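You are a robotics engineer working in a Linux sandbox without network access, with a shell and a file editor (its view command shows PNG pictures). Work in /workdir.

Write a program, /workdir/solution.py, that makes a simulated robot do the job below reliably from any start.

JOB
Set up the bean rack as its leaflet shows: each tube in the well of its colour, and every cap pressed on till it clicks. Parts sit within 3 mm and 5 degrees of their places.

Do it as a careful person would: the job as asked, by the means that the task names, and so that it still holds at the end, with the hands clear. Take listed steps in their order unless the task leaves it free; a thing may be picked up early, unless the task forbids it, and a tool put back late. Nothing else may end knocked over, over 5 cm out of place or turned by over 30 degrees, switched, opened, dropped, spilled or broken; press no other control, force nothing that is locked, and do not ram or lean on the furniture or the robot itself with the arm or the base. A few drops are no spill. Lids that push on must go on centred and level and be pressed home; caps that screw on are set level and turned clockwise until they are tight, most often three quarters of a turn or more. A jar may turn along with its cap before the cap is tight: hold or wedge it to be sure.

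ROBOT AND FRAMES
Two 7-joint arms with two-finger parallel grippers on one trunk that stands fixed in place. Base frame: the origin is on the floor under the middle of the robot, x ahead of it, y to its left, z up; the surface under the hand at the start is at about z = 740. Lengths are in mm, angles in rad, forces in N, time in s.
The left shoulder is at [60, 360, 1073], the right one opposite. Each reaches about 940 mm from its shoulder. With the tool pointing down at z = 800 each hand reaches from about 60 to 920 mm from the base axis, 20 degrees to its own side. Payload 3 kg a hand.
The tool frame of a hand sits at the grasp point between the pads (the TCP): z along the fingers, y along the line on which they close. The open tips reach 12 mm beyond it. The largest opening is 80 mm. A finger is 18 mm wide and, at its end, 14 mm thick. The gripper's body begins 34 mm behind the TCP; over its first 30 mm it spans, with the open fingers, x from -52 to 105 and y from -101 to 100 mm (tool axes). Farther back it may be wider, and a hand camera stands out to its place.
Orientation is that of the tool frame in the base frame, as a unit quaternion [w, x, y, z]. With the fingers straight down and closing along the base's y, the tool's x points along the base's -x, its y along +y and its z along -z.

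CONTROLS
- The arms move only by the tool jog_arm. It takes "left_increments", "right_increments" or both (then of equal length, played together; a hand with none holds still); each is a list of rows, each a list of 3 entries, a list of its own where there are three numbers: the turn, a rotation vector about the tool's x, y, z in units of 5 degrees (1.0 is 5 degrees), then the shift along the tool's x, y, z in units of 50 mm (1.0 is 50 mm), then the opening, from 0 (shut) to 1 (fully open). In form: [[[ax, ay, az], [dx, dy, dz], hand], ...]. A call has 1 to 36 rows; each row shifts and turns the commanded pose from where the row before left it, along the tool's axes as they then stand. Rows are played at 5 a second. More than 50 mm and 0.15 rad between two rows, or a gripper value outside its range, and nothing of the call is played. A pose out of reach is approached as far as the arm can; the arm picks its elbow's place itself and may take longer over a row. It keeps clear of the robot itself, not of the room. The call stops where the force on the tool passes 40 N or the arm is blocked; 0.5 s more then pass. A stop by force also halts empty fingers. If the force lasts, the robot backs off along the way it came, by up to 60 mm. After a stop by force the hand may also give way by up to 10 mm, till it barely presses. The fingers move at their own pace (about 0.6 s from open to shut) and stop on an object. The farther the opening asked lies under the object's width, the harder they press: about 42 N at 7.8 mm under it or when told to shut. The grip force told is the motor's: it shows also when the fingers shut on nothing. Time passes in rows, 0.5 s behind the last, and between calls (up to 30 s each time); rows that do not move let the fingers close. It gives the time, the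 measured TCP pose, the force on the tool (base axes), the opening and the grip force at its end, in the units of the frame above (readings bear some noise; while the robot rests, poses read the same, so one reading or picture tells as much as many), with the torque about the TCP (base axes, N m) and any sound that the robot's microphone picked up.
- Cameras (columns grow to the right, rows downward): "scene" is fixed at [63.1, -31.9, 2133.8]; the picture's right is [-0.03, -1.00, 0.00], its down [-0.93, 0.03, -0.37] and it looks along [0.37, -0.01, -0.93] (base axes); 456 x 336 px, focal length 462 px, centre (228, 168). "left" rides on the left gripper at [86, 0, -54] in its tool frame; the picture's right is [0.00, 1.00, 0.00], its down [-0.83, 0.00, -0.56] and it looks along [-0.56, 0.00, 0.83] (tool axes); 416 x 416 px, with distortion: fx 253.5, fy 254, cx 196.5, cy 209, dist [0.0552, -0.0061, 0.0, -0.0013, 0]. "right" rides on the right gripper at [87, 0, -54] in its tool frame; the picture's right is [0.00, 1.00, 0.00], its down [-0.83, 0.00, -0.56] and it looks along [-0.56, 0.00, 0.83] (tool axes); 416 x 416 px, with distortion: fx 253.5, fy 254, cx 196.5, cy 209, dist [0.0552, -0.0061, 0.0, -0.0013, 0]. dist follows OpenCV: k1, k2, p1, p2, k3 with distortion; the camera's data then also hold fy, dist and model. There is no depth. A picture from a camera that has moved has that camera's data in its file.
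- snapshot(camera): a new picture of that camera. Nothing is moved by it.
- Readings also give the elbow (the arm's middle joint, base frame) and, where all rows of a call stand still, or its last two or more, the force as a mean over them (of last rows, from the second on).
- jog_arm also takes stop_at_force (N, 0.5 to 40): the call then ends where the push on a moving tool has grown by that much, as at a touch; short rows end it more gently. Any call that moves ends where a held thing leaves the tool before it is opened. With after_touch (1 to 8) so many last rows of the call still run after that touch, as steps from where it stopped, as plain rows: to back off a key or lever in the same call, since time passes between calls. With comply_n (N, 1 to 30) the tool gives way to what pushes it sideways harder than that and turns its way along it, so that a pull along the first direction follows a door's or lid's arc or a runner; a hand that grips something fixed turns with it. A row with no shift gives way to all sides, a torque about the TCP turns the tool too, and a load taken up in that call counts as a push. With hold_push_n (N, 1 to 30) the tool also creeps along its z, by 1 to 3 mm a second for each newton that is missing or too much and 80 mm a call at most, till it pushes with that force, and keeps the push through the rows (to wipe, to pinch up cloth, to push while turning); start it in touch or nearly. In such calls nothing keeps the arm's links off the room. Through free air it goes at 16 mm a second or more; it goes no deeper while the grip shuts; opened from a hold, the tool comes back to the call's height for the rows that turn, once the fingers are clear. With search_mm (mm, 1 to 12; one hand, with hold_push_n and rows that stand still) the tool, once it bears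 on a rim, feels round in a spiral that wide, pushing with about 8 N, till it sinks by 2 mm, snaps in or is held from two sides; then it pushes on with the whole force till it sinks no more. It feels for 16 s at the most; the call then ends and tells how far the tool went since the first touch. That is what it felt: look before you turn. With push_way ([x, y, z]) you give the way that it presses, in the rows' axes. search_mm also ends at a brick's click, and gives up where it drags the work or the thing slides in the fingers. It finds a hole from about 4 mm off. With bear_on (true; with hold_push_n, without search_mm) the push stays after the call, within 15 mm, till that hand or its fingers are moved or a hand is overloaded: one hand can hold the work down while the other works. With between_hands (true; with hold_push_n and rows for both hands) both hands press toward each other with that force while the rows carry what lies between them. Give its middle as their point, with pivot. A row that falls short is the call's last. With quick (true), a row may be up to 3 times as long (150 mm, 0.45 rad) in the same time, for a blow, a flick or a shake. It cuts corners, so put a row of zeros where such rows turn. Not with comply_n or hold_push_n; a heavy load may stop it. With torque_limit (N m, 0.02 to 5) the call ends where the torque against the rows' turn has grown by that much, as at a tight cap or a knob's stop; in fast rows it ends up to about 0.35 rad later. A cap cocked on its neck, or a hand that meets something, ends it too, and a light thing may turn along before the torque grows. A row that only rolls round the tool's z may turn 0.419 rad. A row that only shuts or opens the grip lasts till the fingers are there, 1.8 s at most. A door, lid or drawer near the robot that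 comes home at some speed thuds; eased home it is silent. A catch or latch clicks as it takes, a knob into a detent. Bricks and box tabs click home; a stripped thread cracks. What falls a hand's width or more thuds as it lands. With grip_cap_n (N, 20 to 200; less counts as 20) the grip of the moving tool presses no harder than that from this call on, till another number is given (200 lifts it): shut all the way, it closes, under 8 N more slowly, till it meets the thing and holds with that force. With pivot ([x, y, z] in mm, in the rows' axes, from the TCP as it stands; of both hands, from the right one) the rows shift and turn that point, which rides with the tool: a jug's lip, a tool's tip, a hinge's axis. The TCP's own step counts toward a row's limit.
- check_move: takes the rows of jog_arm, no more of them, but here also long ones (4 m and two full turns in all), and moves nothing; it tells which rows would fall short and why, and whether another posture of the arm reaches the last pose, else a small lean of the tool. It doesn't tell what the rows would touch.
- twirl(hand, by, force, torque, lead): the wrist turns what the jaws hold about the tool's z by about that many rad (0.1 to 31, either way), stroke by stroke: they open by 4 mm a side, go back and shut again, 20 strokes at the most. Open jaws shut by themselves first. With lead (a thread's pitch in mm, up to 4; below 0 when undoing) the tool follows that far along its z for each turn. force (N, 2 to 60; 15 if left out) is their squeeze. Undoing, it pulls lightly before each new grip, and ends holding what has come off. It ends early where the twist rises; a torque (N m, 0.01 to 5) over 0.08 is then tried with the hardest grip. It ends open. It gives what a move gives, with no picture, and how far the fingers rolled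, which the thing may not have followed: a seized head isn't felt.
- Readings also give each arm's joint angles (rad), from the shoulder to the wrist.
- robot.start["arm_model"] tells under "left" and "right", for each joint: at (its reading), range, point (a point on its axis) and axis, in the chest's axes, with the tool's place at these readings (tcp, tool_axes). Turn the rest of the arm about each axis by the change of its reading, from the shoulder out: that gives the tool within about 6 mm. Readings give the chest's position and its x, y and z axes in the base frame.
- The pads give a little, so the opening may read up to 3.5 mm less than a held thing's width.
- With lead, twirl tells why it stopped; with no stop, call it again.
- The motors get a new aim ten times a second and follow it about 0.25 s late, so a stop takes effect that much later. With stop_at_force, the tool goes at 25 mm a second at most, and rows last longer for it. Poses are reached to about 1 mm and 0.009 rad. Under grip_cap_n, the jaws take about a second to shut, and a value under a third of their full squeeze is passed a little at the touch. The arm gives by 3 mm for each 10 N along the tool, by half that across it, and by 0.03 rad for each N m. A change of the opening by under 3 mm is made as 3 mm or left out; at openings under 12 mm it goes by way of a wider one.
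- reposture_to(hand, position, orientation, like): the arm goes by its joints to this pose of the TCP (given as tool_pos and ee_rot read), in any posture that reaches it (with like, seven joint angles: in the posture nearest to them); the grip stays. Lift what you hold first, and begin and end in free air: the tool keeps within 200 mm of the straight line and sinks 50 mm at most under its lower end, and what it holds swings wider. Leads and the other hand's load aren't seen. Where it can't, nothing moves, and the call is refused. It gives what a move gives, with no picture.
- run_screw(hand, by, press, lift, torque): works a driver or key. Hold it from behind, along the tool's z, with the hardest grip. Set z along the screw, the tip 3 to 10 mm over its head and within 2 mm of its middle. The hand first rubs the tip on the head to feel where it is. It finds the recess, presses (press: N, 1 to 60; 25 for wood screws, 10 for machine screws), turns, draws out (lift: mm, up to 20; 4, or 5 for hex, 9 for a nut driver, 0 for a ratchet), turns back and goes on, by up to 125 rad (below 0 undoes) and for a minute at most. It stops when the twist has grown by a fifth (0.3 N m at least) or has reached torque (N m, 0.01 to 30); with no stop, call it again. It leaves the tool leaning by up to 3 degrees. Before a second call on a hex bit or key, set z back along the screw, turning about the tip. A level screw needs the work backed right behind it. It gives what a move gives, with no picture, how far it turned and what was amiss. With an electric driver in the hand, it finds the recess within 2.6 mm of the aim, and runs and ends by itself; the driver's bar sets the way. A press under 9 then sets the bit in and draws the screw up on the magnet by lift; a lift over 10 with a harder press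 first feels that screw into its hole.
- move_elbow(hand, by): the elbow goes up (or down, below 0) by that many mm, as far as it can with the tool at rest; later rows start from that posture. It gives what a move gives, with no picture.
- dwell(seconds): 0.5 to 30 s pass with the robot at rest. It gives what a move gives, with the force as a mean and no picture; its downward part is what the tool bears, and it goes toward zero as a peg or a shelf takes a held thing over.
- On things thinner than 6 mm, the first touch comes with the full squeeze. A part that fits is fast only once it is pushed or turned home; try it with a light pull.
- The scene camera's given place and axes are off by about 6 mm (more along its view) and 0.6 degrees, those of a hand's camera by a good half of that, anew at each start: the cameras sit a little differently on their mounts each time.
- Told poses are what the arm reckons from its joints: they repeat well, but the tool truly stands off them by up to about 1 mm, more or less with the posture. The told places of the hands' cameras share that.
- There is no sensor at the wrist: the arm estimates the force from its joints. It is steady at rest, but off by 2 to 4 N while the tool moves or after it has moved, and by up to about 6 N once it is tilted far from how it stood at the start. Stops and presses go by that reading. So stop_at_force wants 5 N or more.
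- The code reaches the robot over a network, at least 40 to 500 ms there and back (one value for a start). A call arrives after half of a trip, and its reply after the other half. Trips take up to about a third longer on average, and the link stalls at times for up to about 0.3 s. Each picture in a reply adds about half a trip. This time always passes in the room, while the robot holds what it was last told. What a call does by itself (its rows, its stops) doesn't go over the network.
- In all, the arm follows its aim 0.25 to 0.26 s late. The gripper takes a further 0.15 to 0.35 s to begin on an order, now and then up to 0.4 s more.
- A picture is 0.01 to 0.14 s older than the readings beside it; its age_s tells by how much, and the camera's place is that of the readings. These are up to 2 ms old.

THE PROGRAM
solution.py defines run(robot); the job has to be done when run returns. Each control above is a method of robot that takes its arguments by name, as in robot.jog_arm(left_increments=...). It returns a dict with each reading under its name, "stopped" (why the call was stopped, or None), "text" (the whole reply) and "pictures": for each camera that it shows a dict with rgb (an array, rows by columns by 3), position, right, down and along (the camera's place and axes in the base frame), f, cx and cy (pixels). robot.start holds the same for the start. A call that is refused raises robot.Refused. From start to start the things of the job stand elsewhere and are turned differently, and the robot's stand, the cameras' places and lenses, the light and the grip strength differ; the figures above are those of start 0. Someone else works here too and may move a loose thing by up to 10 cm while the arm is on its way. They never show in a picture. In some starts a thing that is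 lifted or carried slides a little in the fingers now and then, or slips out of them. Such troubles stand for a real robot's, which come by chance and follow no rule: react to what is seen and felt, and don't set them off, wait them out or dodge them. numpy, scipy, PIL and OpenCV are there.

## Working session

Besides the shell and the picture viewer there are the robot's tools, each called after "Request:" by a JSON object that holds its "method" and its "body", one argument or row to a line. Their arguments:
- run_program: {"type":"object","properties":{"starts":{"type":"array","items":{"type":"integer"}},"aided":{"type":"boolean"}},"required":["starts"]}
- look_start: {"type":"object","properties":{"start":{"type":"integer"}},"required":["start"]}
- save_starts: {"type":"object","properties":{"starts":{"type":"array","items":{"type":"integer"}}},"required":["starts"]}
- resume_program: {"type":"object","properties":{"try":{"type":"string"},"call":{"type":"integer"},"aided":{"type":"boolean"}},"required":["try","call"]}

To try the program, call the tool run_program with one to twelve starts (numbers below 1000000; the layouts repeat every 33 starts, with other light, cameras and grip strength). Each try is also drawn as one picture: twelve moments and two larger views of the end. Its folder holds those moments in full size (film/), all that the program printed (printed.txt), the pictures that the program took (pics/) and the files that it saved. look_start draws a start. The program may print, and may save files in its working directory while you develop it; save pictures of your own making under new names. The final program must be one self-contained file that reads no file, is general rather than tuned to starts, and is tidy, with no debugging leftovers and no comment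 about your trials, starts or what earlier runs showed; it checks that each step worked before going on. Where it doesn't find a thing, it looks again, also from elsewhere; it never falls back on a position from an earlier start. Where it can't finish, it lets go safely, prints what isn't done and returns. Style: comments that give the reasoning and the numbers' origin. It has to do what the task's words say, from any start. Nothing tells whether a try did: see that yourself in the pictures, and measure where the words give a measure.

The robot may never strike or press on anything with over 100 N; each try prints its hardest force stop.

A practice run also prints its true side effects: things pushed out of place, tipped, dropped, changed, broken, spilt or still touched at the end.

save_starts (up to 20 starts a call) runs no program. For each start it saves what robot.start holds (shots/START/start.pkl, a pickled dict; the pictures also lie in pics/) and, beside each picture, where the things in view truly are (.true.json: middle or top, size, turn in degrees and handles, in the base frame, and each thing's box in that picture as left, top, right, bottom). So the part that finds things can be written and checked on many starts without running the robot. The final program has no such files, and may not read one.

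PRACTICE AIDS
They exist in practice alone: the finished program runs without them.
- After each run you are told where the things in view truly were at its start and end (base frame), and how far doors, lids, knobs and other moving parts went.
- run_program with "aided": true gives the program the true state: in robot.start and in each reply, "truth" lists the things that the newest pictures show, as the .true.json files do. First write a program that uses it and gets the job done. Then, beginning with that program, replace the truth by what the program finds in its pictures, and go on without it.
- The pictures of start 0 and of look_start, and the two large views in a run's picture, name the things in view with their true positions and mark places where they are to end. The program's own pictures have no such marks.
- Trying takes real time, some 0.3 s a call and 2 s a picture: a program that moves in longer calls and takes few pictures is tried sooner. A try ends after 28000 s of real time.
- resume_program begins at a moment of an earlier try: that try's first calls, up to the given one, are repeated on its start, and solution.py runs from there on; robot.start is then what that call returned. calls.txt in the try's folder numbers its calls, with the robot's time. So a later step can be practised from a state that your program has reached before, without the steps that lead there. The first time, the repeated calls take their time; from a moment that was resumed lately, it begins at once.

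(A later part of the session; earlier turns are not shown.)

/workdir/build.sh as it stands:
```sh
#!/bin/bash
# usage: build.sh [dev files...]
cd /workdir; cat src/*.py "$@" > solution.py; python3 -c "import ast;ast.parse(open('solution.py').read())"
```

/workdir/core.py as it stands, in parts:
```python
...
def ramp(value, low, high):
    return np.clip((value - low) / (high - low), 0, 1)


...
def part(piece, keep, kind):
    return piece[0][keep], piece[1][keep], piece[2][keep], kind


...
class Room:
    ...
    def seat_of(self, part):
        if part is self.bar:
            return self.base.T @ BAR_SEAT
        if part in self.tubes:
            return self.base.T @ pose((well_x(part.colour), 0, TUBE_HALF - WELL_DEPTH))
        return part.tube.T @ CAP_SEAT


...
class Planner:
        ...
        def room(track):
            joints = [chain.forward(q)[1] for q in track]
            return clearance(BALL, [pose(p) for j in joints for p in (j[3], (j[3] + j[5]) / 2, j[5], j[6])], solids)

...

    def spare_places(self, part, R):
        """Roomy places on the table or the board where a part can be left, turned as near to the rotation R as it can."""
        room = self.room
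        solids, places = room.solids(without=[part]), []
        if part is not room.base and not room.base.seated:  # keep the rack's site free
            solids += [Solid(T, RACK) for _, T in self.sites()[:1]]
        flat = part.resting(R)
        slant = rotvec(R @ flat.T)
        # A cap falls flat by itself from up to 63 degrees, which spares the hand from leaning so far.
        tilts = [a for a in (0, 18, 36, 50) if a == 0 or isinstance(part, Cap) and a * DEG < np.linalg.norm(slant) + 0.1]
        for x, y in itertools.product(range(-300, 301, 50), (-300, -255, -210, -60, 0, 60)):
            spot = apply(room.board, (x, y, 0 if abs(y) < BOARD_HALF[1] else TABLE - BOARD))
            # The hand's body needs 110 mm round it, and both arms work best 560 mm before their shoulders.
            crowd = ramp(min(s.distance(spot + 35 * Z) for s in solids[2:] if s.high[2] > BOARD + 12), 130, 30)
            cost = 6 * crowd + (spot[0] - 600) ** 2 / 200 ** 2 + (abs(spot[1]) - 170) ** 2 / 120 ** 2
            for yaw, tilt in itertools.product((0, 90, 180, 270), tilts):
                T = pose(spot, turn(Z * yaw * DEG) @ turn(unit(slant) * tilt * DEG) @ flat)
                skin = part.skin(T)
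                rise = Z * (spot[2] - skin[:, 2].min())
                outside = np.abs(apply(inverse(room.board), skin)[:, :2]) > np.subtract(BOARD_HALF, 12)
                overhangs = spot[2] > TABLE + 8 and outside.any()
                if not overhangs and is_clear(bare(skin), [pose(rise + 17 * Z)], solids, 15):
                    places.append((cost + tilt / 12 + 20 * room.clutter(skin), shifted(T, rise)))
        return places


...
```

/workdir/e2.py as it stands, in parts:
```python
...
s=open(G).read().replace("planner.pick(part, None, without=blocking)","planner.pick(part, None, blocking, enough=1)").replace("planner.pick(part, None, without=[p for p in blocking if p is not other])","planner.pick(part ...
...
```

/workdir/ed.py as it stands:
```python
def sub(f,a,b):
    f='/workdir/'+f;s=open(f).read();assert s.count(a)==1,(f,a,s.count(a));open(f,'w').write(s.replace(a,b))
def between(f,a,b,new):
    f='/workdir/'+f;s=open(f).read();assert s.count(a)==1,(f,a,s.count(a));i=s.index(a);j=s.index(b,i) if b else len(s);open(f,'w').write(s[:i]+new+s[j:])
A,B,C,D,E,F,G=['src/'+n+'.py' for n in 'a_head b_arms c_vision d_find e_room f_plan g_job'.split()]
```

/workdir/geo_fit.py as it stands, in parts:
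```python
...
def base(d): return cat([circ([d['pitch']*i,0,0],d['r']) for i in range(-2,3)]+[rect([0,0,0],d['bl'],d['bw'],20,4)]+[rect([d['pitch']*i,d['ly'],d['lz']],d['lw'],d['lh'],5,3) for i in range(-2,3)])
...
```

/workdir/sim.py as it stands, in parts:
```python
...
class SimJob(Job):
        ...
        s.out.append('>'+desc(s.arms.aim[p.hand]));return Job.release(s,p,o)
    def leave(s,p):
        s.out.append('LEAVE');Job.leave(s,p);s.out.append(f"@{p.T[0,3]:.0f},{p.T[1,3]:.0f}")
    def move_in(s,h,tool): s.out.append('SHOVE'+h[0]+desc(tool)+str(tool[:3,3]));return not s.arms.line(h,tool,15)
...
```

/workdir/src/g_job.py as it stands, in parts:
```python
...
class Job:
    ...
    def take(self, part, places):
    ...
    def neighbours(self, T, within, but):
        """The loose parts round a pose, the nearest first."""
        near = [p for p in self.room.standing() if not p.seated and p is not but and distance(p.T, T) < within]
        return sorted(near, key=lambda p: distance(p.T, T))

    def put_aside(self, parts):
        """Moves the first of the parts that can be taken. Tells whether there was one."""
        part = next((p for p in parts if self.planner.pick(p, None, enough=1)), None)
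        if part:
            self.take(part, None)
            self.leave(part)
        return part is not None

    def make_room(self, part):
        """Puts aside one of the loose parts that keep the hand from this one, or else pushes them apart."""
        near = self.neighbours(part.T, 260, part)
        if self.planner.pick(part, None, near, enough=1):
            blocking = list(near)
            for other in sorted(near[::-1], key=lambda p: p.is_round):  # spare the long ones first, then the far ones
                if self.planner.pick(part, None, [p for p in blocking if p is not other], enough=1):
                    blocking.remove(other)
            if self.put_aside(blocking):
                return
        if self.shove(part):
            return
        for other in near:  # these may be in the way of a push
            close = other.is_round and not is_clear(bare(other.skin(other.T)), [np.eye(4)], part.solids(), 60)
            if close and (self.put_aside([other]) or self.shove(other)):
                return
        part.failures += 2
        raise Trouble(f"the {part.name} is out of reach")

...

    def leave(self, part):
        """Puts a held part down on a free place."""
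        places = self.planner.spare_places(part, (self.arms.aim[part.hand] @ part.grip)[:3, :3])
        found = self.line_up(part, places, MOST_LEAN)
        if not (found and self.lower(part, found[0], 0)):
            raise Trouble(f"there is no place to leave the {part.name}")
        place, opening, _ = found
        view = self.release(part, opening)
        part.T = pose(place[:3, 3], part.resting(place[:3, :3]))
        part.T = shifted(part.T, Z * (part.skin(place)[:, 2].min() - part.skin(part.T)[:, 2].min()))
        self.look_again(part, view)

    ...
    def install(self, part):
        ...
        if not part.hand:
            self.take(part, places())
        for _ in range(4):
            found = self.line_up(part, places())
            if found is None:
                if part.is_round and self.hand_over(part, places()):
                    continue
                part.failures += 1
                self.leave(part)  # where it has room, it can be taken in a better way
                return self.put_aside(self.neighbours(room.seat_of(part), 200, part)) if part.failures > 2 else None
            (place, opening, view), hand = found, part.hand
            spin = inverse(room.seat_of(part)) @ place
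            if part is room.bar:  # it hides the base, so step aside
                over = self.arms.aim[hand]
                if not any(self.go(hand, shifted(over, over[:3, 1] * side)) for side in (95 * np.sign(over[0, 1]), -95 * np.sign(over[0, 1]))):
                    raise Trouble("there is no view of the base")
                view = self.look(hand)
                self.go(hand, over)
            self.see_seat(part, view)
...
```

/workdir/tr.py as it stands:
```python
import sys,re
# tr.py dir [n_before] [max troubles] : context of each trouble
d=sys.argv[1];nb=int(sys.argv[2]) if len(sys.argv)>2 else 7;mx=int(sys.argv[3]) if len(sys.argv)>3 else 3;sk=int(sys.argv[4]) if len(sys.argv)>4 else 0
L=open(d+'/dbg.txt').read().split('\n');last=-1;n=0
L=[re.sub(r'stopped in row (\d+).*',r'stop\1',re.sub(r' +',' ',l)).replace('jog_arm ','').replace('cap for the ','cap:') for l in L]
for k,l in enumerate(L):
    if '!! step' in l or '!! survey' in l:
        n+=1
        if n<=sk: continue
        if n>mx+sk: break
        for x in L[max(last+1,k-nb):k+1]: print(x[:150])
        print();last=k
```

Request:
{"method": "run_program", "body": {
  "starts": [102,107,109,123,124,126,128,129,130,131],
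  "aided": true
}}

```text
start 102: the program ran to its end; ended at 820 s after 367 calls; force stops 1, the hardest at 40 N; side effects: none; picture: runs/020_start102/film.png
truly, at the start (base frame, mm): bean rack base middle [778.0, 148.0, 788.0], turned -81.0 degrees; oak guide bar middle [615.0, 100.0, 770.0], turned -90.0 degrees; red bean tube middle [661.0, 294.0, 804.0], turned 90.0 degrees; yellow bean tube middle [672.0, 102.0, 804.0], turned -35.0 degrees; green bean tube middle [523.0, 237.0, 788.0], turned -150.0 degrees; blue bean tube middle [800.0, 358.0, 803.0], turned -147.0 degrees; purple bean tube middle [699.0, 453.0, 755.0], turned 180.0 degrees; tube cap middle [743.0, -146.0, 765.0], turned 97.0 degrees; tube cap middle [582.0, -155.0, 765.0], turned -28.0 degrees; tube cap middle [496.0, 17.0, 749.0], turned 92.0 degrees; tube cap middle [660.0, -115.0, 765.0], turned -61.0 degrees; tube cap middle [593.0, -82.0, 765.0], turned 110.0 degrees; rack parts board middle [690.0, 100.0, 752.0], turned -90.0 degrees
truly, at the end (base frame, mm): bean rack base middle [379.0, -1.0, 772.0], turned -90.0 degrees; oak guide bar middle [385.0, 0.0, 797.0], turned -90.0 degrees; red bean tube middle [385.0, 99.0, 800.0], turned 44.0 degrees; yellow bean tube middle [385.0, 49.0, 800.0], turned -65.0 degrees; green bean tube middle [385.0, -1.0, 800.0], turned 180.0 degrees; blue bean tube middle [385.0, -51.0, 800.0], turned 139.0 degrees; purple bean tube middle [385.0, -101.0, 800.0], turned 56.0 degrees; tube cap middle [385.0, 99.0, 842.0], turned 142.0 degrees; tube cap middle [385.0, -51.0, 842.0], turned 2.0 degrees; tube cap middle [385.0, -101.0, 842.0], turned 118.0 degrees; tube cap middle [385.0, 49.0, 842.0], turned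 -32.0 degrees; tube cap middle [385.0, -1.0, 842.0], turned 124.0 degrees; red napkin middle [653.0, -379.0, 748.0], its own corners [[622.0, -252.0, 741.0], [691.0, -434.0, 754.0], [669.0, -332.0, 755.0], [780.0, -385.0, 749.0]], 36% lying open
Looking again, as there is no way to take the base
The rack is set up, and all five caps have clicked.

start 107: the program ran to its end; ended at 761 s after 365 calls; force stops 0; side effects: none; picture: runs/020_start107/film.png
truly, at the start (base frame, mm): bean rack base middle [775.0, -12.0, 786.0], turned 9.0 degrees; oak guide bar middle [565.0, -64.0, 770.0], turned -89.0 degrees; red bean tube middle [564.0, 158.0, 804.0], turned 151.0 degrees; yellow bean tube middle [673.0, 117.0, 803.0], turned 88.0 degrees; green bean tube middle [547.0, 266.0, 788.0], turned -166.0 degrees; blue bean tube middle [722.0, 80.0, 803.0], turned -169.0 degrees; purple bean tube middle [752.0, 195.0, 803.0], turned -71.0 degrees; tube cap middle [553.0, -354.0, 765.0], turned -145.0 degrees; tube cap middle [691.0, -316.0, 765.0], turned 91.0 degrees; tube cap middle [735.0, -176.0, 765.0], turned 129.0 degrees; tube cap middle [618.0, -352.0, 765.0], turned -154.0 degrees; tube cap middle [659.0, -209.0, 765.0], turned -72.0 degrees; rack parts board middle [640.0, -63.0, 752.0], turned -89.0 degrees; red napkin middle [603.0, -529.0, 748.0], its own corners [[572.0, -402.0, 741.0], [641.0, -584.0, 754.0], [619.0, -482.0, 755.0], [730.0, -535.0, 749.0]], 36% lying open
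truly, at the end (base frame, mm): bean rack base middle [341.0, -19.0, 772.0], turned 91.0 degrees; oak guide bar middle [335.0, -19.0, 797.0], turned -89.0 degrees; red bean tube middle [338.0, -119.0, 800.0], turned 106.0 degrees; yellow bean tube middle [337.0, -69.0, 800.0], turned 58.0 degrees; green bean tube middle [335.0, -20.0, 800.0], turned 148.0 degrees; blue bean tube middle [334.0, 30.0, 800.0], turned 162.0 degrees; purple bean tube middle [332.0, 81.0, 800.0], turned -114.0 degrees; tube cap middle [332.0, 81.0, 842.0], turned -100.0 degrees; tube cap middle [337.0, -69.0, 842.0], turned 124.0 degrees; tube cap middle [338.0, -119.0, 842.0], turned 174.0 degrees; tube cap middle [334.0, 30.0, 842.0], turned -93.0 degrees; tube cap middle [335.0, -20.0, 842.0], turned -42.0 degrees
Looking again, as the base has left the fingers
Looking again, as the base has left the fingers
Looking again, as the fingers missed the cap for the yellow tube
The rack is set up, and all five caps have clicked.

start 109: the program ran to its end; ended at 1093 s after 560 calls; force stops 0; side effects: br tube4 is still touched; picture: runs/020_start109/film.png
truly, at the start (base frame, mm): bean rack base middle [830.0, 94.0, 788.0], turned 100.0 degrees; oak guide bar middle [665.0, 100.0, 770.0], turned -90.0 degrees; red bean tube middle [717.0, 307.0, 804.0], turned -137.0 degrees; yellow bean tube middle [836.0, 346.0, 803.0], turned -175.0 degrees; green bean tube middle [630.0, 347.0, 804.0], turned 131.0 degrees; blue bean tube middle [739.0, 463.0, 755.0], turned 177.0 degrees; purple bean tube middle [720.0, 53.0, 804.0], turned -1.0 degrees; tube cap middle [793.0, -149.0, 765.0], turned -33.0 degrees; tube cap middle [714.0, -86.0, 765.0], turned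 66.0 degrees; tube cap middle [729.0, -160.0, 765.0], turned -78.0 degrees; tube cap middle [657.0, -204.0, 758.0], turned 48.0 degrees; tube cap middle [625.0, -123.0, 765.0], turned -162.0 degrees; red napkin middle [703.0, -379.0, 748.0], its own corners [[672.0, -252.0, 741.0], [741.0, -434.0, 754.0], [719.0, -332.0, 755.0], [830.0, -385.0, 749.0]], 36% lying open; rack parts board middle [740.0, 100.0, 752.0], turned -90.0 degrees
truly, at the end (base frame, mm): bean rack base middle [439.0, 0.0, 772.0], turned 90.0 degrees; oak guide bar middle [434.0, 0.0, 797.0], turned -90.0 degrees; red bean tube middle [433.0, -100.0, 800.0], turned 177.0 degrees; yellow bean tube middle [433.0, -50.0, 800.0], turned 140.0 degrees; green bean tube middle [434.0, 0.0, 800.0], turned 86.0 degrees; blue bean tube middle [435.0, 49.0, 800.0], turned -57.0 degrees; purple bean tube middle [434.0, 100.0, 800.0], turned -14.0 degrees; tube cap middle [793.0, -149.0, 765.0], turned -32.0 degrees; tube cap middle [714.0, -86.0, 765.0], turned 66.0 degrees; tube cap middle [729.0, -160.0, 765.0], turned -78.0 degrees; tube cap middle [657.0, -204.0, 757.0], turned 48.0 degrees; tube cap middle [625.0, -123.0, 765.0], turned -161.0 degrees; rack parts board middle [740.0, 100.0, 752.0], turned -90.0 degrees; red napkin middle [703.0, -379.0, 748.0], its own corners [[672.0, -252.0, 741.0], [741.0, -434.0, 754.0], [719.0, -332.0, 755.0], [830.0, -385.0, 749.0]], 36% lying open
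Looking again, as there is no way to take the base
Looking again, as there is no way to take the base
Looking again, as there is no way to take the base
Looking again, as there is no way to take the base
call cap

start 123: the program ran to its end; ended at 612 s after 298 calls; force stops 0; side effects: none; picture: runs/020_start123/film.png
truly, at the start (base frame, mm): bean rack base middle [699.0, 50.0, 788.0], turned -90.0 degrees; oak guide bar middle [565.0, 50.0, 770.0], turned -90.0 degrees; red bean tube middle [523.0, 256.0, 804.0], turned -22.0 degrees; yellow bean tube middle [758.0, 268.0, 803.0], turned 60.0 degrees; green bean tube middle [624.0, 112.0, 804.0], turned -158.0 degrees; blue bean tube middle [643.0, 320.0, 803.0], turned 86.0 degrees; purple bean tube middle [825.0, 147.0, 755.0], turned -92.0 degrees; tube cap middle [657.0, -138.0, 765.0], turned -28.0 degrees; tube cap middle [644.0, -220.0, 765.0], turned 61.0 degrees; tube cap middle [738.0, -197.0, 765.0], turned 95.0 degrees; tube cap middle [529.0, -137.0, 765.0], turned -128.0 degrees; tube cap middle [502.0, -236.0, 757.0], turned 148.0 degrees; rack parts board middle [640.0, 50.0, 752.0], turned -90.0 degrees; bean rack leaflet middle [910.0, -246.0, 873.0], turned -89.0 degrees; red napkin middle [603.0, -429.0, 748.0], its own corners [[572.0, -302.0, 741.0], [641.0, -484.0, 754.0], [619.0, -382.0, 755.0], [730.0, -435.0, 749.0]], 36% lying open
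truly, at the end (base frame, mm): bean rack base middle [328.0, 0.0, 772.0], turned -90.0 degrees; oak guide bar middle [334.0, 0.0, 797.0], turned -90.0 degrees; red bean tube middle [334.0, 100.0, 800.0], turned -54.0 degrees; yellow bean tube middle [335.0, 51.0, 800.0], turned 0.0 degrees; green bean tube middle [334.0, 0.0, 800.0], turned 171.0 degrees; blue bean tube middle [334.0, -50.0, 800.0], turned 40.0 degrees; purple bean tube middle [334.0, -100.0, 800.0], turned -133.0 degrees; tube cap middle [334.0, -50.0, 842.0], turned 16.0 degrees; tube cap middle [335.0, 51.0, 842.0], turned 107.0 degrees; tube cap middle [334.0, 100.0, 842.0], turned 170.0 degrees; tube cap middle [334.0, -100.0, 842.0], turned -113.0 degrees; tube cap middle [334.0, 0.0, 842.0], turned -169.0 degrees; red napkin middle [603.0, -429.0, 748.0], its own corners [[572.0, -302.0, 741.0], [641.0, -484.0, 754.0], [619.0, -382.0, 755.0], [730.0, -435.0, 749.0]], 36% lying open
Looking again, as the purple tube has left the fingers
The rack is set up, and all five caps have clicked.

start 124: the program ran to its end; ended at 527 s after 259 calls; force stops 0; side effects: none; picture: runs/020_start124/film.png
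truly, at the start (base frame, mm): bean rack base middle [747.0, -16.0, 788.0], turned -89.0 degrees; oak guide bar middle [613.0, -18.0, 770.0], turned -89.0 degrees; red bean tube middle [533.0, 237.0, 788.0], turned 53.0 degrees; yellow bean tube middle [874.0, 73.0, 755.0], turned -90.0 degrees; green bean tube middle [658.0, 213.0, 804.0], turned 172.0 degrees; blue bean tube middle [833.0, 19.0, 788.0], turned -174.0 degrees; purple bean tube middle [707.0, 262.0, 803.0], turned 157.0 degrees; tube cap middle [776.0, -206.0, 765.0], turned 91.0 degrees; tube cap middle [782.0, -284.0, 765.0], turned -59.0 degrees; tube cap middle [662.0, -196.0, 765.0], turned 1.0 degrees; tube cap middle [545.0, -82.0, 757.0], turned -152.0 degrees; tube cap middle [673.0, -127.0, 765.0], turned 175.0 degrees; rack parts board middle [688.0, -17.0, 752.0], turned -89.0 degrees; red napkin middle [653.0, -479.0, 748.0], its own corners [[622.0, -352.0, 741.0], [691.0, -534.0, 754.0], [669.0, -432.0, 755.0], [780.0, -485.0, 749.0]], 36% lying open
truly, at the end (base frame, mm): bean rack base middle [378.0, 3.0, 772.0], turned -89.0 degrees; oak guide bar middle [385.0, 3.0, 797.0], turned -89.0 degrees; red bean tube middle [383.0, 103.0, 800.0], turned 22.0 degrees; yellow bean tube middle [384.0, 53.0, 800.0], turned -167.0 degrees; green bean tube middle [384.0, 3.0, 800.0], turned 157.0 degrees; blue bean tube middle [386.0, -47.0, 800.0], turned -129.0 degrees; purple bean tube middle [387.0, -98.0, 800.0], turned 144.0 degrees; tube cap middle [386.0, -47.0, 842.0], turned 151.0 degrees; tube cap middle [383.0, 103.0, 842.0], turned 15.0 degrees; tube cap middle [384.0, 3.0, 842.0], turned 32.0 degrees; tube cap middle [384.0, 53.0, 842.0], turned 143.0 degrees; tube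 cap middle [387.0, -98.0, 842.0], turned 176.0 degrees; red napkin middle [653.0, -479.0, 748.0], its own corners [[622.0, -352.0, 741.0], [691.0, -534.0, 754.0], [669.0, -432.0, 755.0], [780.0, -485.0, 749.0]], 36% lying open
The rack is set up, and all five caps have clicked.

start 126: the program ran to its end; ended at 794 s after 330 calls; force stops 0; side effects: none; picture: runs/020_start126/film.png
truly, at the start (base frame, mm): bean rack base middle [801.0, 2.0, 788.0], turned -88.0 degrees; oak guide bar middle [667.0, -2.0, 770.0], turned -88.0 degrees; red bean tube middle [562.0, 78.0, 755.0], turned 91.0 degrees; yellow bean tube middle [845.0, 212.0, 803.0], turned 3.0 degrees; green bean tube middle [618.0, 179.0, 804.0], turned 96.0 degrees; blue bean tube middle [798.0, 346.0, 755.0], turned -178.0 degrees; purple bean tube middle [790.0, 188.0, 803.0], turned 74.0 degrees; tube cap middle [566.0, -61.0, 749.0], turned -12.0 degrees; tube cap middle [836.0, -247.0, 765.0], turned -69.0 degrees; tube cap middle [708.0, -279.0, 765.0], turned 76.0 degrees; tube cap middle [594.0, -311.0, 749.0], turned -106.0 degrees; tube cap middle [604.0, -205.0, 758.0], turned 144.0 degrees; red napkin middle [703.0, -479.0, 748.0], its own corners [[672.0, -352.0, 741.0], [741.0, -534.0, 754.0], [719.0, -432.0, 755.0], [830.0, -485.0, 749.0]], 36% lying open; rack parts board middle [742.0, 0.0, 752.0], turned -88.0 degrees
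truly, at the end (base frame, mm): bean rack base middle [431.0, -10.0, 772.0], turned -88.0 degrees; oak guide bar middle [437.0, -10.0, 797.0], turned -89.0 degrees; red bean tube middle [434.0, 91.0, 800.0], turned -100.0 degrees; yellow bean tube middle [436.0, 40.0, 800.0], turned -55.0 degrees; green bean tube middle [438.0, -9.0, 800.0], turned 67.0 degrees; blue bean tube middle [438.0, -61.0, 800.0], turned 80.0 degrees; purple bean tube middle [439.0, -110.0, 799.0], turned 31.0 degrees; tube cap middle [439.0, -110.0, 842.0], turned 59.0 degrees; tube cap middle [436.0, 40.0, 842.0], turned -28.0 degrees; tube cap middle [438.0, -9.0, 842.0], turned 122.0 degrees; tube cap middle [438.0, -61.0, 842.0], turned 123.0 degrees; tube cap middle [434.0, 91.0, 842.0], turned -134.0 degrees
Looking again, as the fingers missed the cap for the yellow tube
The rack is set up, and all five caps have clicked.

start 128: the program ran to its end; ended at 536 s after 256 calls; force stops 0; side effects: none; picture: runs/020_start128/film.png
truly, at the start (base frame, mm): bean rack base middle [699.0, 50.0, 788.0], turned -90.0 degrees; oak guide bar middle [565.0, 50.0, 770.0], turned -90.0 degrees; red bean tube middle [461.0, 114.0, 788.0], turned 7.0 degrees; yellow bean tube middle [688.0, 271.0, 803.0], turned -152.0 degrees; green bean tube middle [459.0, 234.0, 788.0], turned 134.0 degrees; blue bean tube middle [623.0, 78.0, 804.0], turned -21.0 degrees; purple bean tube middle [845.0, 281.0, 755.0], turned -90.0 degrees; tube cap middle [785.0, 128.0, 757.0], turned 80.0 degrees; tube cap middle [526.0, -173.0, 765.0], turned 17.0 degrees; tube cap middle [498.0, -4.0, 758.0], turned 44.0 degrees; tube cap middle [507.0, -234.0, 758.0], turned 72.0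 degrees; tube cap middle [497.0, -100.0, 758.0], turned 21.0 degrees; rack parts board middle [640.0, 50.0, 752.0], turned -90.0 degrees
truly, at the end (base frame, mm): bean rack base middle [330.0, 0.0, 772.0], turned -90.0 degrees; oak guide bar middle [336.0, 1.0, 797.0], turned -90.0 degrees; red bean tube middle [336.0, 101.0, 800.0], turned 21.0 degrees; yellow bean tube middle [336.0, 51.0, 800.0], turned 176.0 degrees; green bean tube middle [335.0, 1.0, 800.0], turned 103.0 degrees; blue bean tube middle [336.0, -50.0, 800.0], turned -78.0 degrees; purple bean tube middle [335.0, -100.0, 800.0], turned -130.0 degrees; tube cap middle [336.0, -50.0, 842.0], turned -24.0 degrees; tube cap middle [335.0, -100.0, 842.0], turned 55.0 degrees; tube cap middle [336.0, 51.0, 842.0], turned -9.0 degrees; tube cap middle [335.0, 1.0, 842.0], turned -81.0 degrees; tube cap middle [336.0, 101.0, 842.0], turned -28.0 degrees; red napkin middle [603.0, -429.0, 748.0], its own corners [[572.0, -302.0, 741.0], [641.0, -484.0, 754.0], [619.0, -382.0, 755.0], [730.0, -435.0, 749.0]], 36% lying open
The rack is set up, and all five caps have clicked.

start 129: the program ran to its end; ended at 620 s after 293 calls; force stops 0; side effects: none; picture: runs/020_start129/film.png
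truly, at the start (base frame, mm): bean rack base middle [812.0, 46.0, 787.0], turned 2.0 degrees; oak guide bar middle [628.0, -24.0, 770.0], turned -90.0 degrees; red bean tube middle [511.0, 63.0, 755.0], turned -90.0 degrees; yellow bean tube middle [818.0, 242.0, 803.0], turned -69.0 degrees; green bean tube middle [616.0, 207.0, 804.0], turned 31.0 degrees; blue bean tube middle [777.0, 170.0, 803.0], turned -16.0 degrees; purple bean tube middle [687.0, -51.0, 804.0], turned 123.0 degrees; tube cap middle [775.0, -205.0, 765.0], turned -126.0 degrees; tube cap middle [700.0, -289.0, 765.0], turned -47.0 degrees; tube cap middle [627.0, -246.0, 765.0], turned 163.0 degrees; tube cap middle [560.0, 2.0, 758.0], turned 39.0 degrees; tube cap middle [690.0, -110.0, 765.0], turned -47.0 degrees; red napkin middle [653.0, -479.0, 748.0], its own corners [[622.0, -352.0, 741.0], [691.0, -534.0, 754.0], [669.0, -432.0, 755.0], [780.0, -485.0, 749.0]], 36% lying open; rack parts board middle [703.0, -24.0, 752.0], turned -90.0 degrees; bean rack leaflet middle [951.0, -295.0, 873.0], turned -89.0 degrees
truly, at the end (base frame, mm): bean rack base middle [377.0, 2.0, 772.0], turned -90.0 degrees; oak guide bar middle [382.0, 2.0, 797.0], turned -90.0 degrees; red bean tube middle [382.0, 103.0, 800.0], turned -17.0 degrees; yellow bean tube middle [382.0, 52.0, 800.0], turned -127.0 degrees; green bean tube middle [382.0, 3.0, 800.0], turned 1.0 degrees; blue bean tube middle [381.0, -48.0, 800.0], turned -46.0 degrees; purple bean tube middle [382.0, -97.0, 800.0], turned 137.0 degrees; tube cap middle [382.0, 3.0, 842.0], turned -81.0 degrees; tube cap middle [381.0, -48.0, 842.0], turned -11.0 degrees; tube cap middle [382.0, 103.0, 842.0], turned -152.0 degrees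; tube cap middle [382.0, 52.0, 842.0], turned -24.0 degrees; tube cap middle [382.0, -97.0, 842.0], turned 10.0 degrees
Looking again, as the base has left the fingers
The rack is set up, and all five caps have clicked.

start 130: the program ran to its end; ended at 667 s after 322 calls; force stops 0; side effects: none; picture: runs/020_start130/film.png
truly, at the start (base frame, mm): bean rack base middle [708.0, -63.0, 788.0], turned -89.0 degrees; oak guide bar middle [574.0, -66.0, 770.0], turned -89.0 degrees; red bean tube middle [445.0, 45.0, 755.0], turned -88.0 degrees; yellow bean tube middle [716.0, 141.0, 803.0], turned -66.0 degrees; green bean tube middle [455.0, 199.0, 755.0], turned 93.0 degrees; blue bean tube middle [841.0, 104.0, 755.0], turned 94.0 degrees; purple bean tube middle [830.0, 14.0, 755.0], turned -91.0 degrees; tube cap middle [581.0, -243.0, 765.0], turned 14.0 degrees; tube cap middle [642.0, -243.0, 765.0], turned 88.0 degrees; tube cap middle [507.0, -184.0, 757.0], turned 146.0 degrees; tube cap middle [510.0, -259.0, 757.0], turned -63.0 degrees; tube cap middle [699.0, -327.0, 765.0], turned -52.0 degrees; rack parts board middle [649.0, -65.0, 752.0], turned -89.0 degrees; red napkin middle [603.0, -529.0, 748.0], its own corners [[572.0, -402.0, 741.0], [641.0, -584.0, 754.0], [619.0, -482.0, 755.0], [730.0, -535.0, 749.0]], 36% lying open
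truly, at the end (base frame, mm): bean rack base middle [336.0, 4.0, 772.0], turned -89.0 degrees; oak guide bar middle [342.0, 4.0, 797.0], turned -89.0 degrees; red bean tube middle [339.0, 104.0, 800.0], turned 6.0 degrees; yellow bean tube middle [340.0, 54.0, 799.0], turned -96.0 degrees; green bean tube middle [341.0, 5.0, 800.0], turned 170.0 degrees; blue bean tube middle [343.0, -47.0, 800.0], turned 12.0 degrees; purple bean tube middle [344.0, -96.0, 800.0], turned -161.0 degrees; tube cap middle [343.0, -47.0, 842.0], turned 44.0 degrees; tube cap middle [341.0, 5.0, 842.0], turned 126.0 degrees; tube cap middle [340.0, 54.0, 842.0], turned -137.0 degrees; tube cap middle [339.0, 104.0, 842.0], turned 31.0 degrees; tube cap middle [344.0, -96.0, 842.0], turned 10.0 degrees
Looking again, as the fingers missed the cap for the purple tube
The rack is set up, and all five caps have clicked.

start 131: the program ran to its end; ended at 530 s after 262 calls; force stops 0; side effects: none; picture: runs/020_start131/film.png
truly, at the start (base frame, mm): bean rack base middle [701.0, -56.0, 788.0], turned -90.0 degrees; oak guide bar middle [567.0, -57.0, 770.0], turned -90.0 degrees; red bean tube middle [575.0, 298.0, 755.0], turned 1.0 degrees; yellow bean tube middle [761.0, 160.0, 803.0], turned 148.0 degrees; green bean tube middle [442.0, 196.0, 755.0], turned 90.0 degrees; blue bean tube middle [754.0, 232.0, 803.0], turned -150.0 degrees; purple bean tube middle [646.0, 297.0, 755.0], turned -180.0 degrees; tube cap middle [729.0, -246.0, 765.0], turned 90.0 degrees; tube cap middle [715.0, -304.0, 765.0], turned 12.0 degrees; tube cap middle [625.0, -213.0, 765.0], turned 174.0 degrees; tube cap middle [522.0, -302.0, 765.0], turned -39.0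 degrees; tube cap middle [527.0, -242.0, 765.0], turned 180.0 degrees; rack parts board middle [642.0, -57.0, 752.0], turned -90.0 degrees; bean rack leaflet middle [893.0, -305.0, 873.0], turned -90.0 degrees; red napkin middle [603.0, -529.0, 748.0], its own corners [[572.0, -402.0, 741.0], [641.0, -584.0, 754.0], [619.0, -482.0, 755.0], [730.0, -535.0, 749.0]], 36% lying open
truly, at the end (base frame, mm): bean rack base middle [331.0, -9.0, 772.0], turned -89.0 degrees; oak guide bar middle [338.0, -8.0, 797.0], turned -89.0 degrees; red bean tube middle [337.0, 92.0, 800.0], turned -160.0 degrees; yellow bean tube middle [337.0, 43.0, 800.0], turned 102.0 degrees; green bean tube middle [338.0, -8.0, 800.0], turned -101.0 degrees; blue bean tube middle [338.0, -58.0, 800.0], turned 135.0 degrees; purple bean tube middle [339.0, -108.0, 800.0], turned 12.0 degrees; tube cap middle [337.0, 92.0, 842.0], turned 166.0 degrees; tube cap middle [337.0, 43.0, 842.0], turned 72.0 degrees; tube cap middle [338.0, -8.0, 842.0], turned -156.0 degrees; tube cap middle [339.0, -108.0, 842.0], turned 6.0 degrees; tube cap middle [338.0, -58.0, 842.0], turned -149.0 degrees; bean rack leaflet middle [893.0, -305.0, 873.0], turned -90.0 degrees
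The rack is set up, and all five caps have clicked.
```

```bash
cd /workdir && python3 tr.py runs/020_start109 40 1 | cut -c1-140; echo ======; python3 tr.py runs/020_start102 22 1 | cut -c1-140
```

```text
 fit see_grip v24 d[-1.1 0.2 -2.4] r[ 0.6 -5.3 -0. ] sh0.52 n60
 fit see_grip v24 d[ 1.8 -0. 0.1] r[0.1 3.6 0. ] sh0.48 n64
 fit see_grip v24 d[-6.6 0.2 5. ] r[ 0.3 -2.9 0. ] sh0.45 n64
 fit see_grip v24 d[ 0.6 0.2 -0.8] r[ 0.4 -2.7 0. ] sh0.40 n63
 fit see_grip v24 d[-4.9 -0.1 4.8] r[0.3 1.8 0. ] sh0.35 n74
 fit see_grip v24 d[-6.2 0.1 -1.2] r[ 0.2 -6.1 0. ] sh0.51 n63
 fit see_grip v24 d[ 0.4 0.2 -3.8] r[ 0.2 -2.8 0. ] sh0.44 n64
 fit see_grip v24 d[ 4.3 0.1 -9.2] r[ 0. -11. -0.] sh0.53 n62
 fit see_grip v24 d[-7.6 0.1 2.7] r[ 0. -11.4 0. ] sh0.28 n64
 fit see_grip v24 d[ 3.4 0.2 -1.3] r[-0.5 2.3 -0. ] sh0.58 n64
 fit see_grip v24 d[ 9.1 0.4 -0.9] r[-0.1 7.7 -0. ] sh0.59 n64
 fit see_grip v24 d[-7.1 0.2 5.4] r[0.4 0.1 0. ] sh0.90 n63
 fit see_grip v24 d[ 5.5 0.1 -0.1] r[ 0.3 10.2 0.1] sh0.94 n64
 fit see_grip v24 d[12.5 0.2 -0.1] r[ 0.3 10.2 0.1] sh0.92 n64
 fit see_grip v24 d[ 3.3 0.3 -3.5] r[-0. 0.1 -0. ] sh0.64 n56
 fit see_grip v24 d[ 4.9 0.2 -1.8] r[0.2 3. 0. ] sh0.59 n59
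 fit see_grip v24 d[16.3 0.3 -8.7] r[0.2 1.7 0. ] sh0.68 n56
 fit see_grip v24 d[-1.3 0.2 -0.6] r[ 0.1 -2.6 0. ] sh0.58 n57
 fit see_grip v24 d[ 3. 0.1 -2.8] r[ 0. -1.1 0. ] sh0.54 n61
 fit see_grip v24 d[10.8 0. -6.1] r[0.1 4.1 0. ] sh0.51 n59
 fit see_grip v24 d[-1. 0.1 -3.9] r[-0.1 -8.8 -0. ] sh0.42 n57
 fit see_grip v24 d[ 5.8 0.2 -9.5] r[-0.2 -8.5 -0. ] sh0.38 n56
 fit see_grip v24 d[10. 0.1 -8.7] r[ 0. -1. 0.] sh0.53 n62
 fit see_grip v24 d[-2.4 0. 2.9] r[ 0.2 -3.1 0. ] sh0.36 n61
 fit see_grip v24 d[9.4 0.2 0.9] r[0.1 6.4 0. ] sh0.80 n61
 fit see_grip v24 d[15.9 0.4 -0.5] r[ 0.2 12.2 0. ] sh0.55 n64
 fit see_grip v24 d[1.3 0.3 2.3] r[0. 7.4 0. ] sh0.71 n62
 fit see_grip v24 d[-5.7 0.1 -0.2] r[ 0.3 -9.8 -0. ] sh0.95 n64
 #81 t161 lower purple tube
 #84 left [740.4 99.2 835.9] F[-1.3 1.7 1.3] gap30.0 stop7
 -> True left [ 0.4 -0.1 1.5] [740.4 99.2 835.9] y-65 l1
 #87 t169 make_room base
 #89 t172 close_on purple tube left [741.1 99.4 835.5] y-60 l0
 gap 29.6 grip [-0.2 0. 32.5] q [ 0.2 0.9 0.2 1.4 -0.2 0.9 -0.6]
 #93 t179 leave purple tube
 fit see_grip v27 d[-0.2 0.2 -0.5] r[ 0.2 -0.3 -0. ] sh0.90 n63
 fit see_grip v27 d[-0.2 0.2 -0.8] r[ 0.3 -0.4 -0. ] sh0.84 n64
 #95 t182 lower purple tube
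 #98 left [740.1 99.4 835.6] F[-1.4 3. 2. ] gap29.6 stop8
 -> True left [0.2 0.1 1.1] [740.1 99.4 835.6] y-60 l0
 !! step Trouble('there is no way to take the base')

======
 fit see_grip v22 d[ 0.6 0.7 -1.6] r[ 0.3 -0. 0. ] sh0.95 n65
 #69 t159 lower yellow tube
 #72 left [689.1 149.7 834. ] F[ 1.2 -0.8 0.9] gap29.9 stop8
 -> True left [ 0.6 -0.3 1.6] [689.1 149.7 834. ] y-62 l1
 #75 t169 make_room base
 #77 t172 close_on yellow tube left [688.7 150.5 834.2] y-64 l0
 gap 29.8 grip [-0.6 0. 32.6] q [ 0.1 0.7 0.2 1.8 -0.2 0.7 -0.7]
 #81 t180 leave yellow tube
 fit see_grip v25 d[ 0.3 0.7 -0.9] r[ 0.3 -0.3 -0. ] sh0.86 n63
 fit see_grip v25 d[ 0.5 0.7 -1.3] r[ 0.4 -0.1 -0. ] sh0.95 n64
 #83 t184 lower yellow tube
 #86 left [689. 150.3 834.4] F[-1.1 1.1 1.5] gap29.8 stop7
 -> True left [0.6 0. 1.5] [689. 150.3 834.4] y-64 l1
 #89 t193 make_room base
 #91 t197 close_on yellow tube left [689.5 150.2 834.3] y-71 l0
 gap 29.6 grip [ 0.5 0. 32.8] q [ 0.1 0.7 0.2 1.8 -0.2 0.7 -0.8]
 #95 t204 leave yellow tube
 fit see_grip v28 d[ 0.3 0.4 -0.8] r[ 0.3 -0.3 -0. ] sh0.89 n62
 fit see_grip v28 d[ 0.5 0.4 -1.1] r[ 0.3 -0.1 -0. ] sh0.95 n62
 #97 t208 lower yellow tube
 #100 left [689. 149.1 834.6] F[-0.6 -0.9 2.3] gap29.6 stop8
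 -> True left [-0.1 -0.4 1.3] [689. 149.1 834.6] y-71 l0
 !! step Trouble('there is no way to take the base')
```

```bash
cd /workdir && cat > e8.py <<'E'
from ed import *
sub(F,"    def spare_places(self, part, R):","    def spare_places(self, part, R, away_from=None):")
sub(F,'''            for yaw, tilt in itertools.product((0, 90, 180, 270), tilts):''','''            if away_from is not None:
                cost += 40 * ramp(np.linalg.norm(spot[:2] - away_from[:2, 3]), 190, 130)
            for yaw, tilt in itertools.product((0, 90, 180, 270), tilts):''')
sub(G,'''    def leave(self, part):
        """Puts a held part down on a free place."""
        places = self.planner.spare_places(part, (self.arms.aim[part.hand] @ part.grip)[:3, :3])''','''    def leave(self, part, away_from=None):
        """Puts a held part down on a free place."""
        places = self.planner.spare_places(part, (self.arms.aim[part.hand] @ part.grip)[:3, :3], away_from)''')
sub(G,"    def put_aside(self, parts):","    def put_aside(self, parts, away_from):")
sub(G,'''            self.take(part, None)
            self.leave(part)
''','''            self.take(part, None)
            self.leave(part, away_from)
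''')
sub(G,"if self.put_aside(blocking):","if self.put_aside(blocking, part.T):")
sub(G,"self.put_aside([other]) or","self.put_aside([other], part.T) or")
sub(G,'''                return self.put_aside(self.neighbours(room.seat_of(part), 200, part)) if part.failures > 2 else None
''','''                if part.failures > 2:  # or else something stands too near the rack
                    self.put_aside(self.neighbours(room.seat_of(part), 160, part), room.base.T)
                return
''')
sub(G,'''                self.leave(part)  # where it has room''','''                self.leave(part)  # where it has room''')
sub('sim.py',"def leave(s,p):\n        s.out.append('LEAVE');Job.leave(s,p)","def leave(s,p,*a):\n        s.out.append('LEAVE');Job.leave(s,p,*a)")
E
python3 e8.py; grep -v "fit see_grip" runs/020_start107/dbg.txt | sed -n 1,60p | cut -c1-150 | tr -s ' '; grep -n -A12 "make_room base" runs/020_start126/dbg.txt | grep -v see_grip | cut -c1-170| tr -s ' ' | head -24
```

```text
#0 t0 survey
 bas[772 -6 771]z1.0 gui[565 -64 772]z1.0 red[564 158 804]z1.0 yel[673 118 804]z1.0 gre[547 266 788]z1.0 blu[722 80 804]z1.0 pur[752 195 804]z1.0 c
#30 t58 step base
 #30 t58 make_room base
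 #33 t89 close_on blue tube left [721.8 80.7 834.8] y-75 l0
 gap 29.8 grip [ 0.1 0. 32.8] q [ 0.3 0.8 0.2 1.5 -0.2 0.9 -0.8]
 #37 t97 leave blue tube
 #39 t100 lower blue tube
 #42 jog_arm left [634.2 187.5 835. ] F[ 0.1 -0.5 -0.8] gap29.8 stopped in row 7 (left hand): the force on the tool changed by as much as was aske
 -> True left [ 0.3 -0.1 1.7] [634.2 187.5 835. ] y-75 l0
 #48 t117 close_on base right [771.4 -5.3 780.5] y9 l0
 #51 jog_arm right [772.2 -5.7 778.7] F[ 1.7 -0.5 1.6] gap57.9 stopped in row 6 (right hand): the force on the tool changed by as much as was as
 gap 45.8 grip [-0.3 0. 8.1] q [ 0.4 1.3 0.1 0.7 -0.1 1.1 0.3]
 SHORT right [771.4 -5.6 786.3] y9 l0 wanted [772.2 -5.7 791.7] y9 l0 [ 0.4 1.3 0.1 0.8 -0.1 1.1 0.3]
 #55 jog_arm right [771.9 -5.5 797.3] F[1.5 0.5 1. ] gap0.0 stopped in row 1 (right hand): the held thing left the tool; the commanded pose is no
 !! step Trouble('the base has left the fingers')
#55 t127 survey
 bas[772 -7 771]z1.0 gui[566 -64 772]z1.0 red[564 158 804]z1.0 yel[673 118 804]z1.0 gre[547 266 788]z1.0 blu[634 187 804]z1.0 pur[752 195 804]z1.0 c
#85 t188 step base
 #87 t206 close_on base right [771. -5.5 780.7] y10 l0
 #90 jog_arm right [771.2 -5.2 778.8] F[ 1.6 -0.4 2.3] gap57.9 stopped in row 6 (right hand): the force on the tool changed by as much as was as
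 gap 45.8 grip [-0. 0. 8.3] q [ 0.3 1.3 0.4 0.7 -0.4 1.2 0.4]
 SHORT right [770. -5.7 783.6] y9 l0 wanted [771.2 -5.2 791.8] y9 l0 [ 0.3 1.3 0.4 0.8 -0.4 1.1 0.4]
 #94 jog_arm right [583.8 -12.1 916.8] F[2.6 0.6 0.9] gap6.1 stopped in row 19 (right hand): the held thing left the tool; the commanded pose is n
 !! step Trouble('the base has left the fingers')
#94 t221 survey
 #96 reposture_to right [ 605.2 -330.3 1170.4] F[2. 0. 0.1] gap79.7 
 bas[607 -18 788]z1.0 gui[567 -70 773]z1.0 red[564 158 804]z1.0 yel[673 118 804]z1.0 gre[547 266 788]z1.0 blu[635 187 804]z1.0 pur[752 195 804]z1.0 c
#125 t284 step base
 #127 t310 close_on base right [606.5 -17.3 796.5] y44 l6
 #130 jog_arm right [607.5 -17.3 795.1] F[ 1.8 -0.3 2.5] gap57.9 stopped in row 6 (right hand): the force on the tool changed by as much as was a
 gap 45.8 grip [-0.1 0. 7.8] q [ 0.1 0.8 0.6 1.7 -0.5 0.9 0.1]
 SHORT right [606.3 -18.1 801. ] y44 l7 wanted [607.5 -17.3 808.1] y44 l7 [ 0.1 0.8 0.6 1.7 -0.5 0.9 0.1]
 SHORT right [334.8 -18.5 792.8] y91 l1 wanted [334.1 -19.6 787.7] y91 l0 [ 0.1 0.4 0.7 2.5 -0.8 0.4 -0.1]
 #135 t327 lower base
 #138 jog_arm right [334.3 -19.6 766.5] F[ 1. 0.3 -15.3] gap45.8 stopped in row 5 (right hand): the force on the tool changed by as much as wa
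 -> True left [ 0. -0.3 3.2] [334.3 -19.6 766.5] y91 l0
#141 t335 step guide bar
 #143 t339 close_on guide bar right [565.8 -70.2 769.5] y92 l1
 gap 45.1 grip [ 0.9 0. -3.2] q [-0.1 0.7 0.6 2. -0.7 0.6 -0.6]
 fit see_seat v52 d[-0.2 0.5 0.3] r[ 0. -0.1 -0.3] sh0.71 n150
 #152 t354 lower guide bar
 #155 jog_arm right [334.1 -17.3 796.7] F[ 1.5 -1.5 2.3] gap45.1 stopped in row 14 (right hand): the force on the tool changed by as much as was 
 -> True left [0. 0.4 1.4] [334.1 -17.3 796.7] y91 l0
 fit see_on_rack v53 d[0.3 0.2 5.4] r[-0.1 -0.1 -0. ] sh0.73 n128
 fit see_on_rack v53 d[0.3 0.2 1.4] r[-0.1 -0.1 -0. ] sh0.73 n128
 fit see_on_rack v53 d[ 0.3 0.2 -3.6] r[-0.1 -0.1 -0. ] sh0.73 n128
 fit see_on_rack v53 d[ 0.3 0.2 -8.5] r[-0.1 -0.1 -0. ] sh0.73 n128
#158 t363 step red tube
 #160 reposture_to right [ 604.9 -329.9 1170.3] F[0.4 0.3 1.1] gap80.0 
 #162 t374 close_on red tube left [564.3 158.2 835.3] y-60 l0
 gap 29.4 grip [ 0.6 0. 32.3] q [-0. 0.4 0.4 2.2 -0.3 0.5 -0.4]
 fit see_seat v55 d[ 1.2 -0.1 0.6] r[-0. -0.1 0. ] sh0.78 n101
 #168 t385 lower red tube
 #171 jog_arm left [ 337.1 -119. 831.3] F[ 0.3 0.9 -0.8] gap29.4 stopped in row 32 (left hand): the force on the tool changed by as much as was
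 -> True left [ 0.3 -0.1 -0.6] [ 337.1 -119. 831.3] y-104 l0
 fit see_on_rack v56 d[0.4 0.4 2.5] r[0.8 0.5 0. ] sh0.86 n63
 fit see_on_rack v56 d[ 0.4 0.4 -1.5] r[0.8 0.4 0. ] sh0.86 n63
 fit see_on_rack v56 d[ 0.4 0.4 -6.5] r[0.8 0.5 0. ] sh0.86 n63
 fit see_on_rack v56 d[ 0.4 0.4 -11.5] r[0.8 0.5 0. ] sh0.86 n63
4: #30 t67 make_room base
5- #30 t67 shove base
6- SHORT left [796.8 5.7 785.5] y-178 l35 wanted [794.7 3.2 780.5] y-178 l35 [ 0.5 1.1 -0. 1.3 -0.8 0.3 -1.9]
7- #41 t123 close_on base left [765.9 -0.2 784.6] y-76 l6
8- gap 46.0 grip [-1.5 0. 5.5] q [ 0.4 1.2 0.1 0.9 -0. 1. -0.9]
9- SHORT left [765.3 1.2 782.9] y-76 l5 wanted [765.9 -0.2 791.6] y-76 l6 [ 0.4 1.2 0.1 0.9 -0. 1. -0.9]
10- SHORT left [437.6 -7.8 794.1] y-88 l6 wanted [437.2 -6.5 787.8] y-88 l5 [ 0.5 0.5 0.2 2.3 -0.1 0.3 -0.8]
13- #49 t142 lower base
14- #52 jog_arm left [437.2 -6.2 765.3] F[ 1.5 0.7 -12.9] gap46.0 stopped in row 7 (left hand): the force on the tool changed by as much as was asked; the command
15- -> True left [0.1 0.1 0.9] [437.2 -6.2 765.3] y-88 l7
16-#55 t151 step guide bar
```

```bash
cd /workdir && OMP_NUM_THREADS=1 python3 sim.py 3,10,8,12 v| cut -c1-200; ./build.sh dev_job.py
```

```text
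10! 14s e258 ROOM(bas) pur:Ly-75l0 LEAVE >y-75l0 @485,300 bas:Ly-80l6 >y-90l6 gui:Ly-90l0 >y-90l0 red:Ly-45l0 >y-90l0 yel:Ly-45l0 >y-90l0 gre:Ly-45l0 >y-90l0 blu:Ly87l0 [y-100l45]Ry97l52 R >y90l0 R pu
3! 17s e280 ROOM(bas) yel:Ly-75l0 LEAVE >y-75l0 @390,300 bas:Ly-81l0 >y-90l0 gui:Ly-90l0 >y-90l0 red:Ly-45l0 >y-90l0 yel:Ly-60l0 >y-90l0 gre:Ly-60l0 >y-90l0 blu:Ly-45l0 >y-90l0 pur:Ly90l0 [y-90l45]Ry9
8! 15s e420 ROOM(bas) blu:Ly-75l0 LEAVE >y-75l0 @425,233 bas:Ry9l1 >y91l6 gui:Ry91l0 >y91l0 red:Ly-60l0 >y-104l0 yel:Ly-60l0 >y-104l0 gre:Ly-60l0 >y-104l0 blu:Ly-60l0 >y-89l0 pur:Ly-60l0 >y-89l0 cap:R
12! 20s e428 bas:Ly-90l6 >y-90l6 gui:Ly-90l0 >y-90l0 red:Ly-60l0 >y-75l0 ROOM(yel) gre:Ly-45l0 LEAVE >y-45l0 @680,200 yel:Ly87l0 [y-100l45]Ry97l52 >y90l0 R gre:Ly-60l0 >y-90l0 blu:Ly-45l0 >y-90l0 pur:
```

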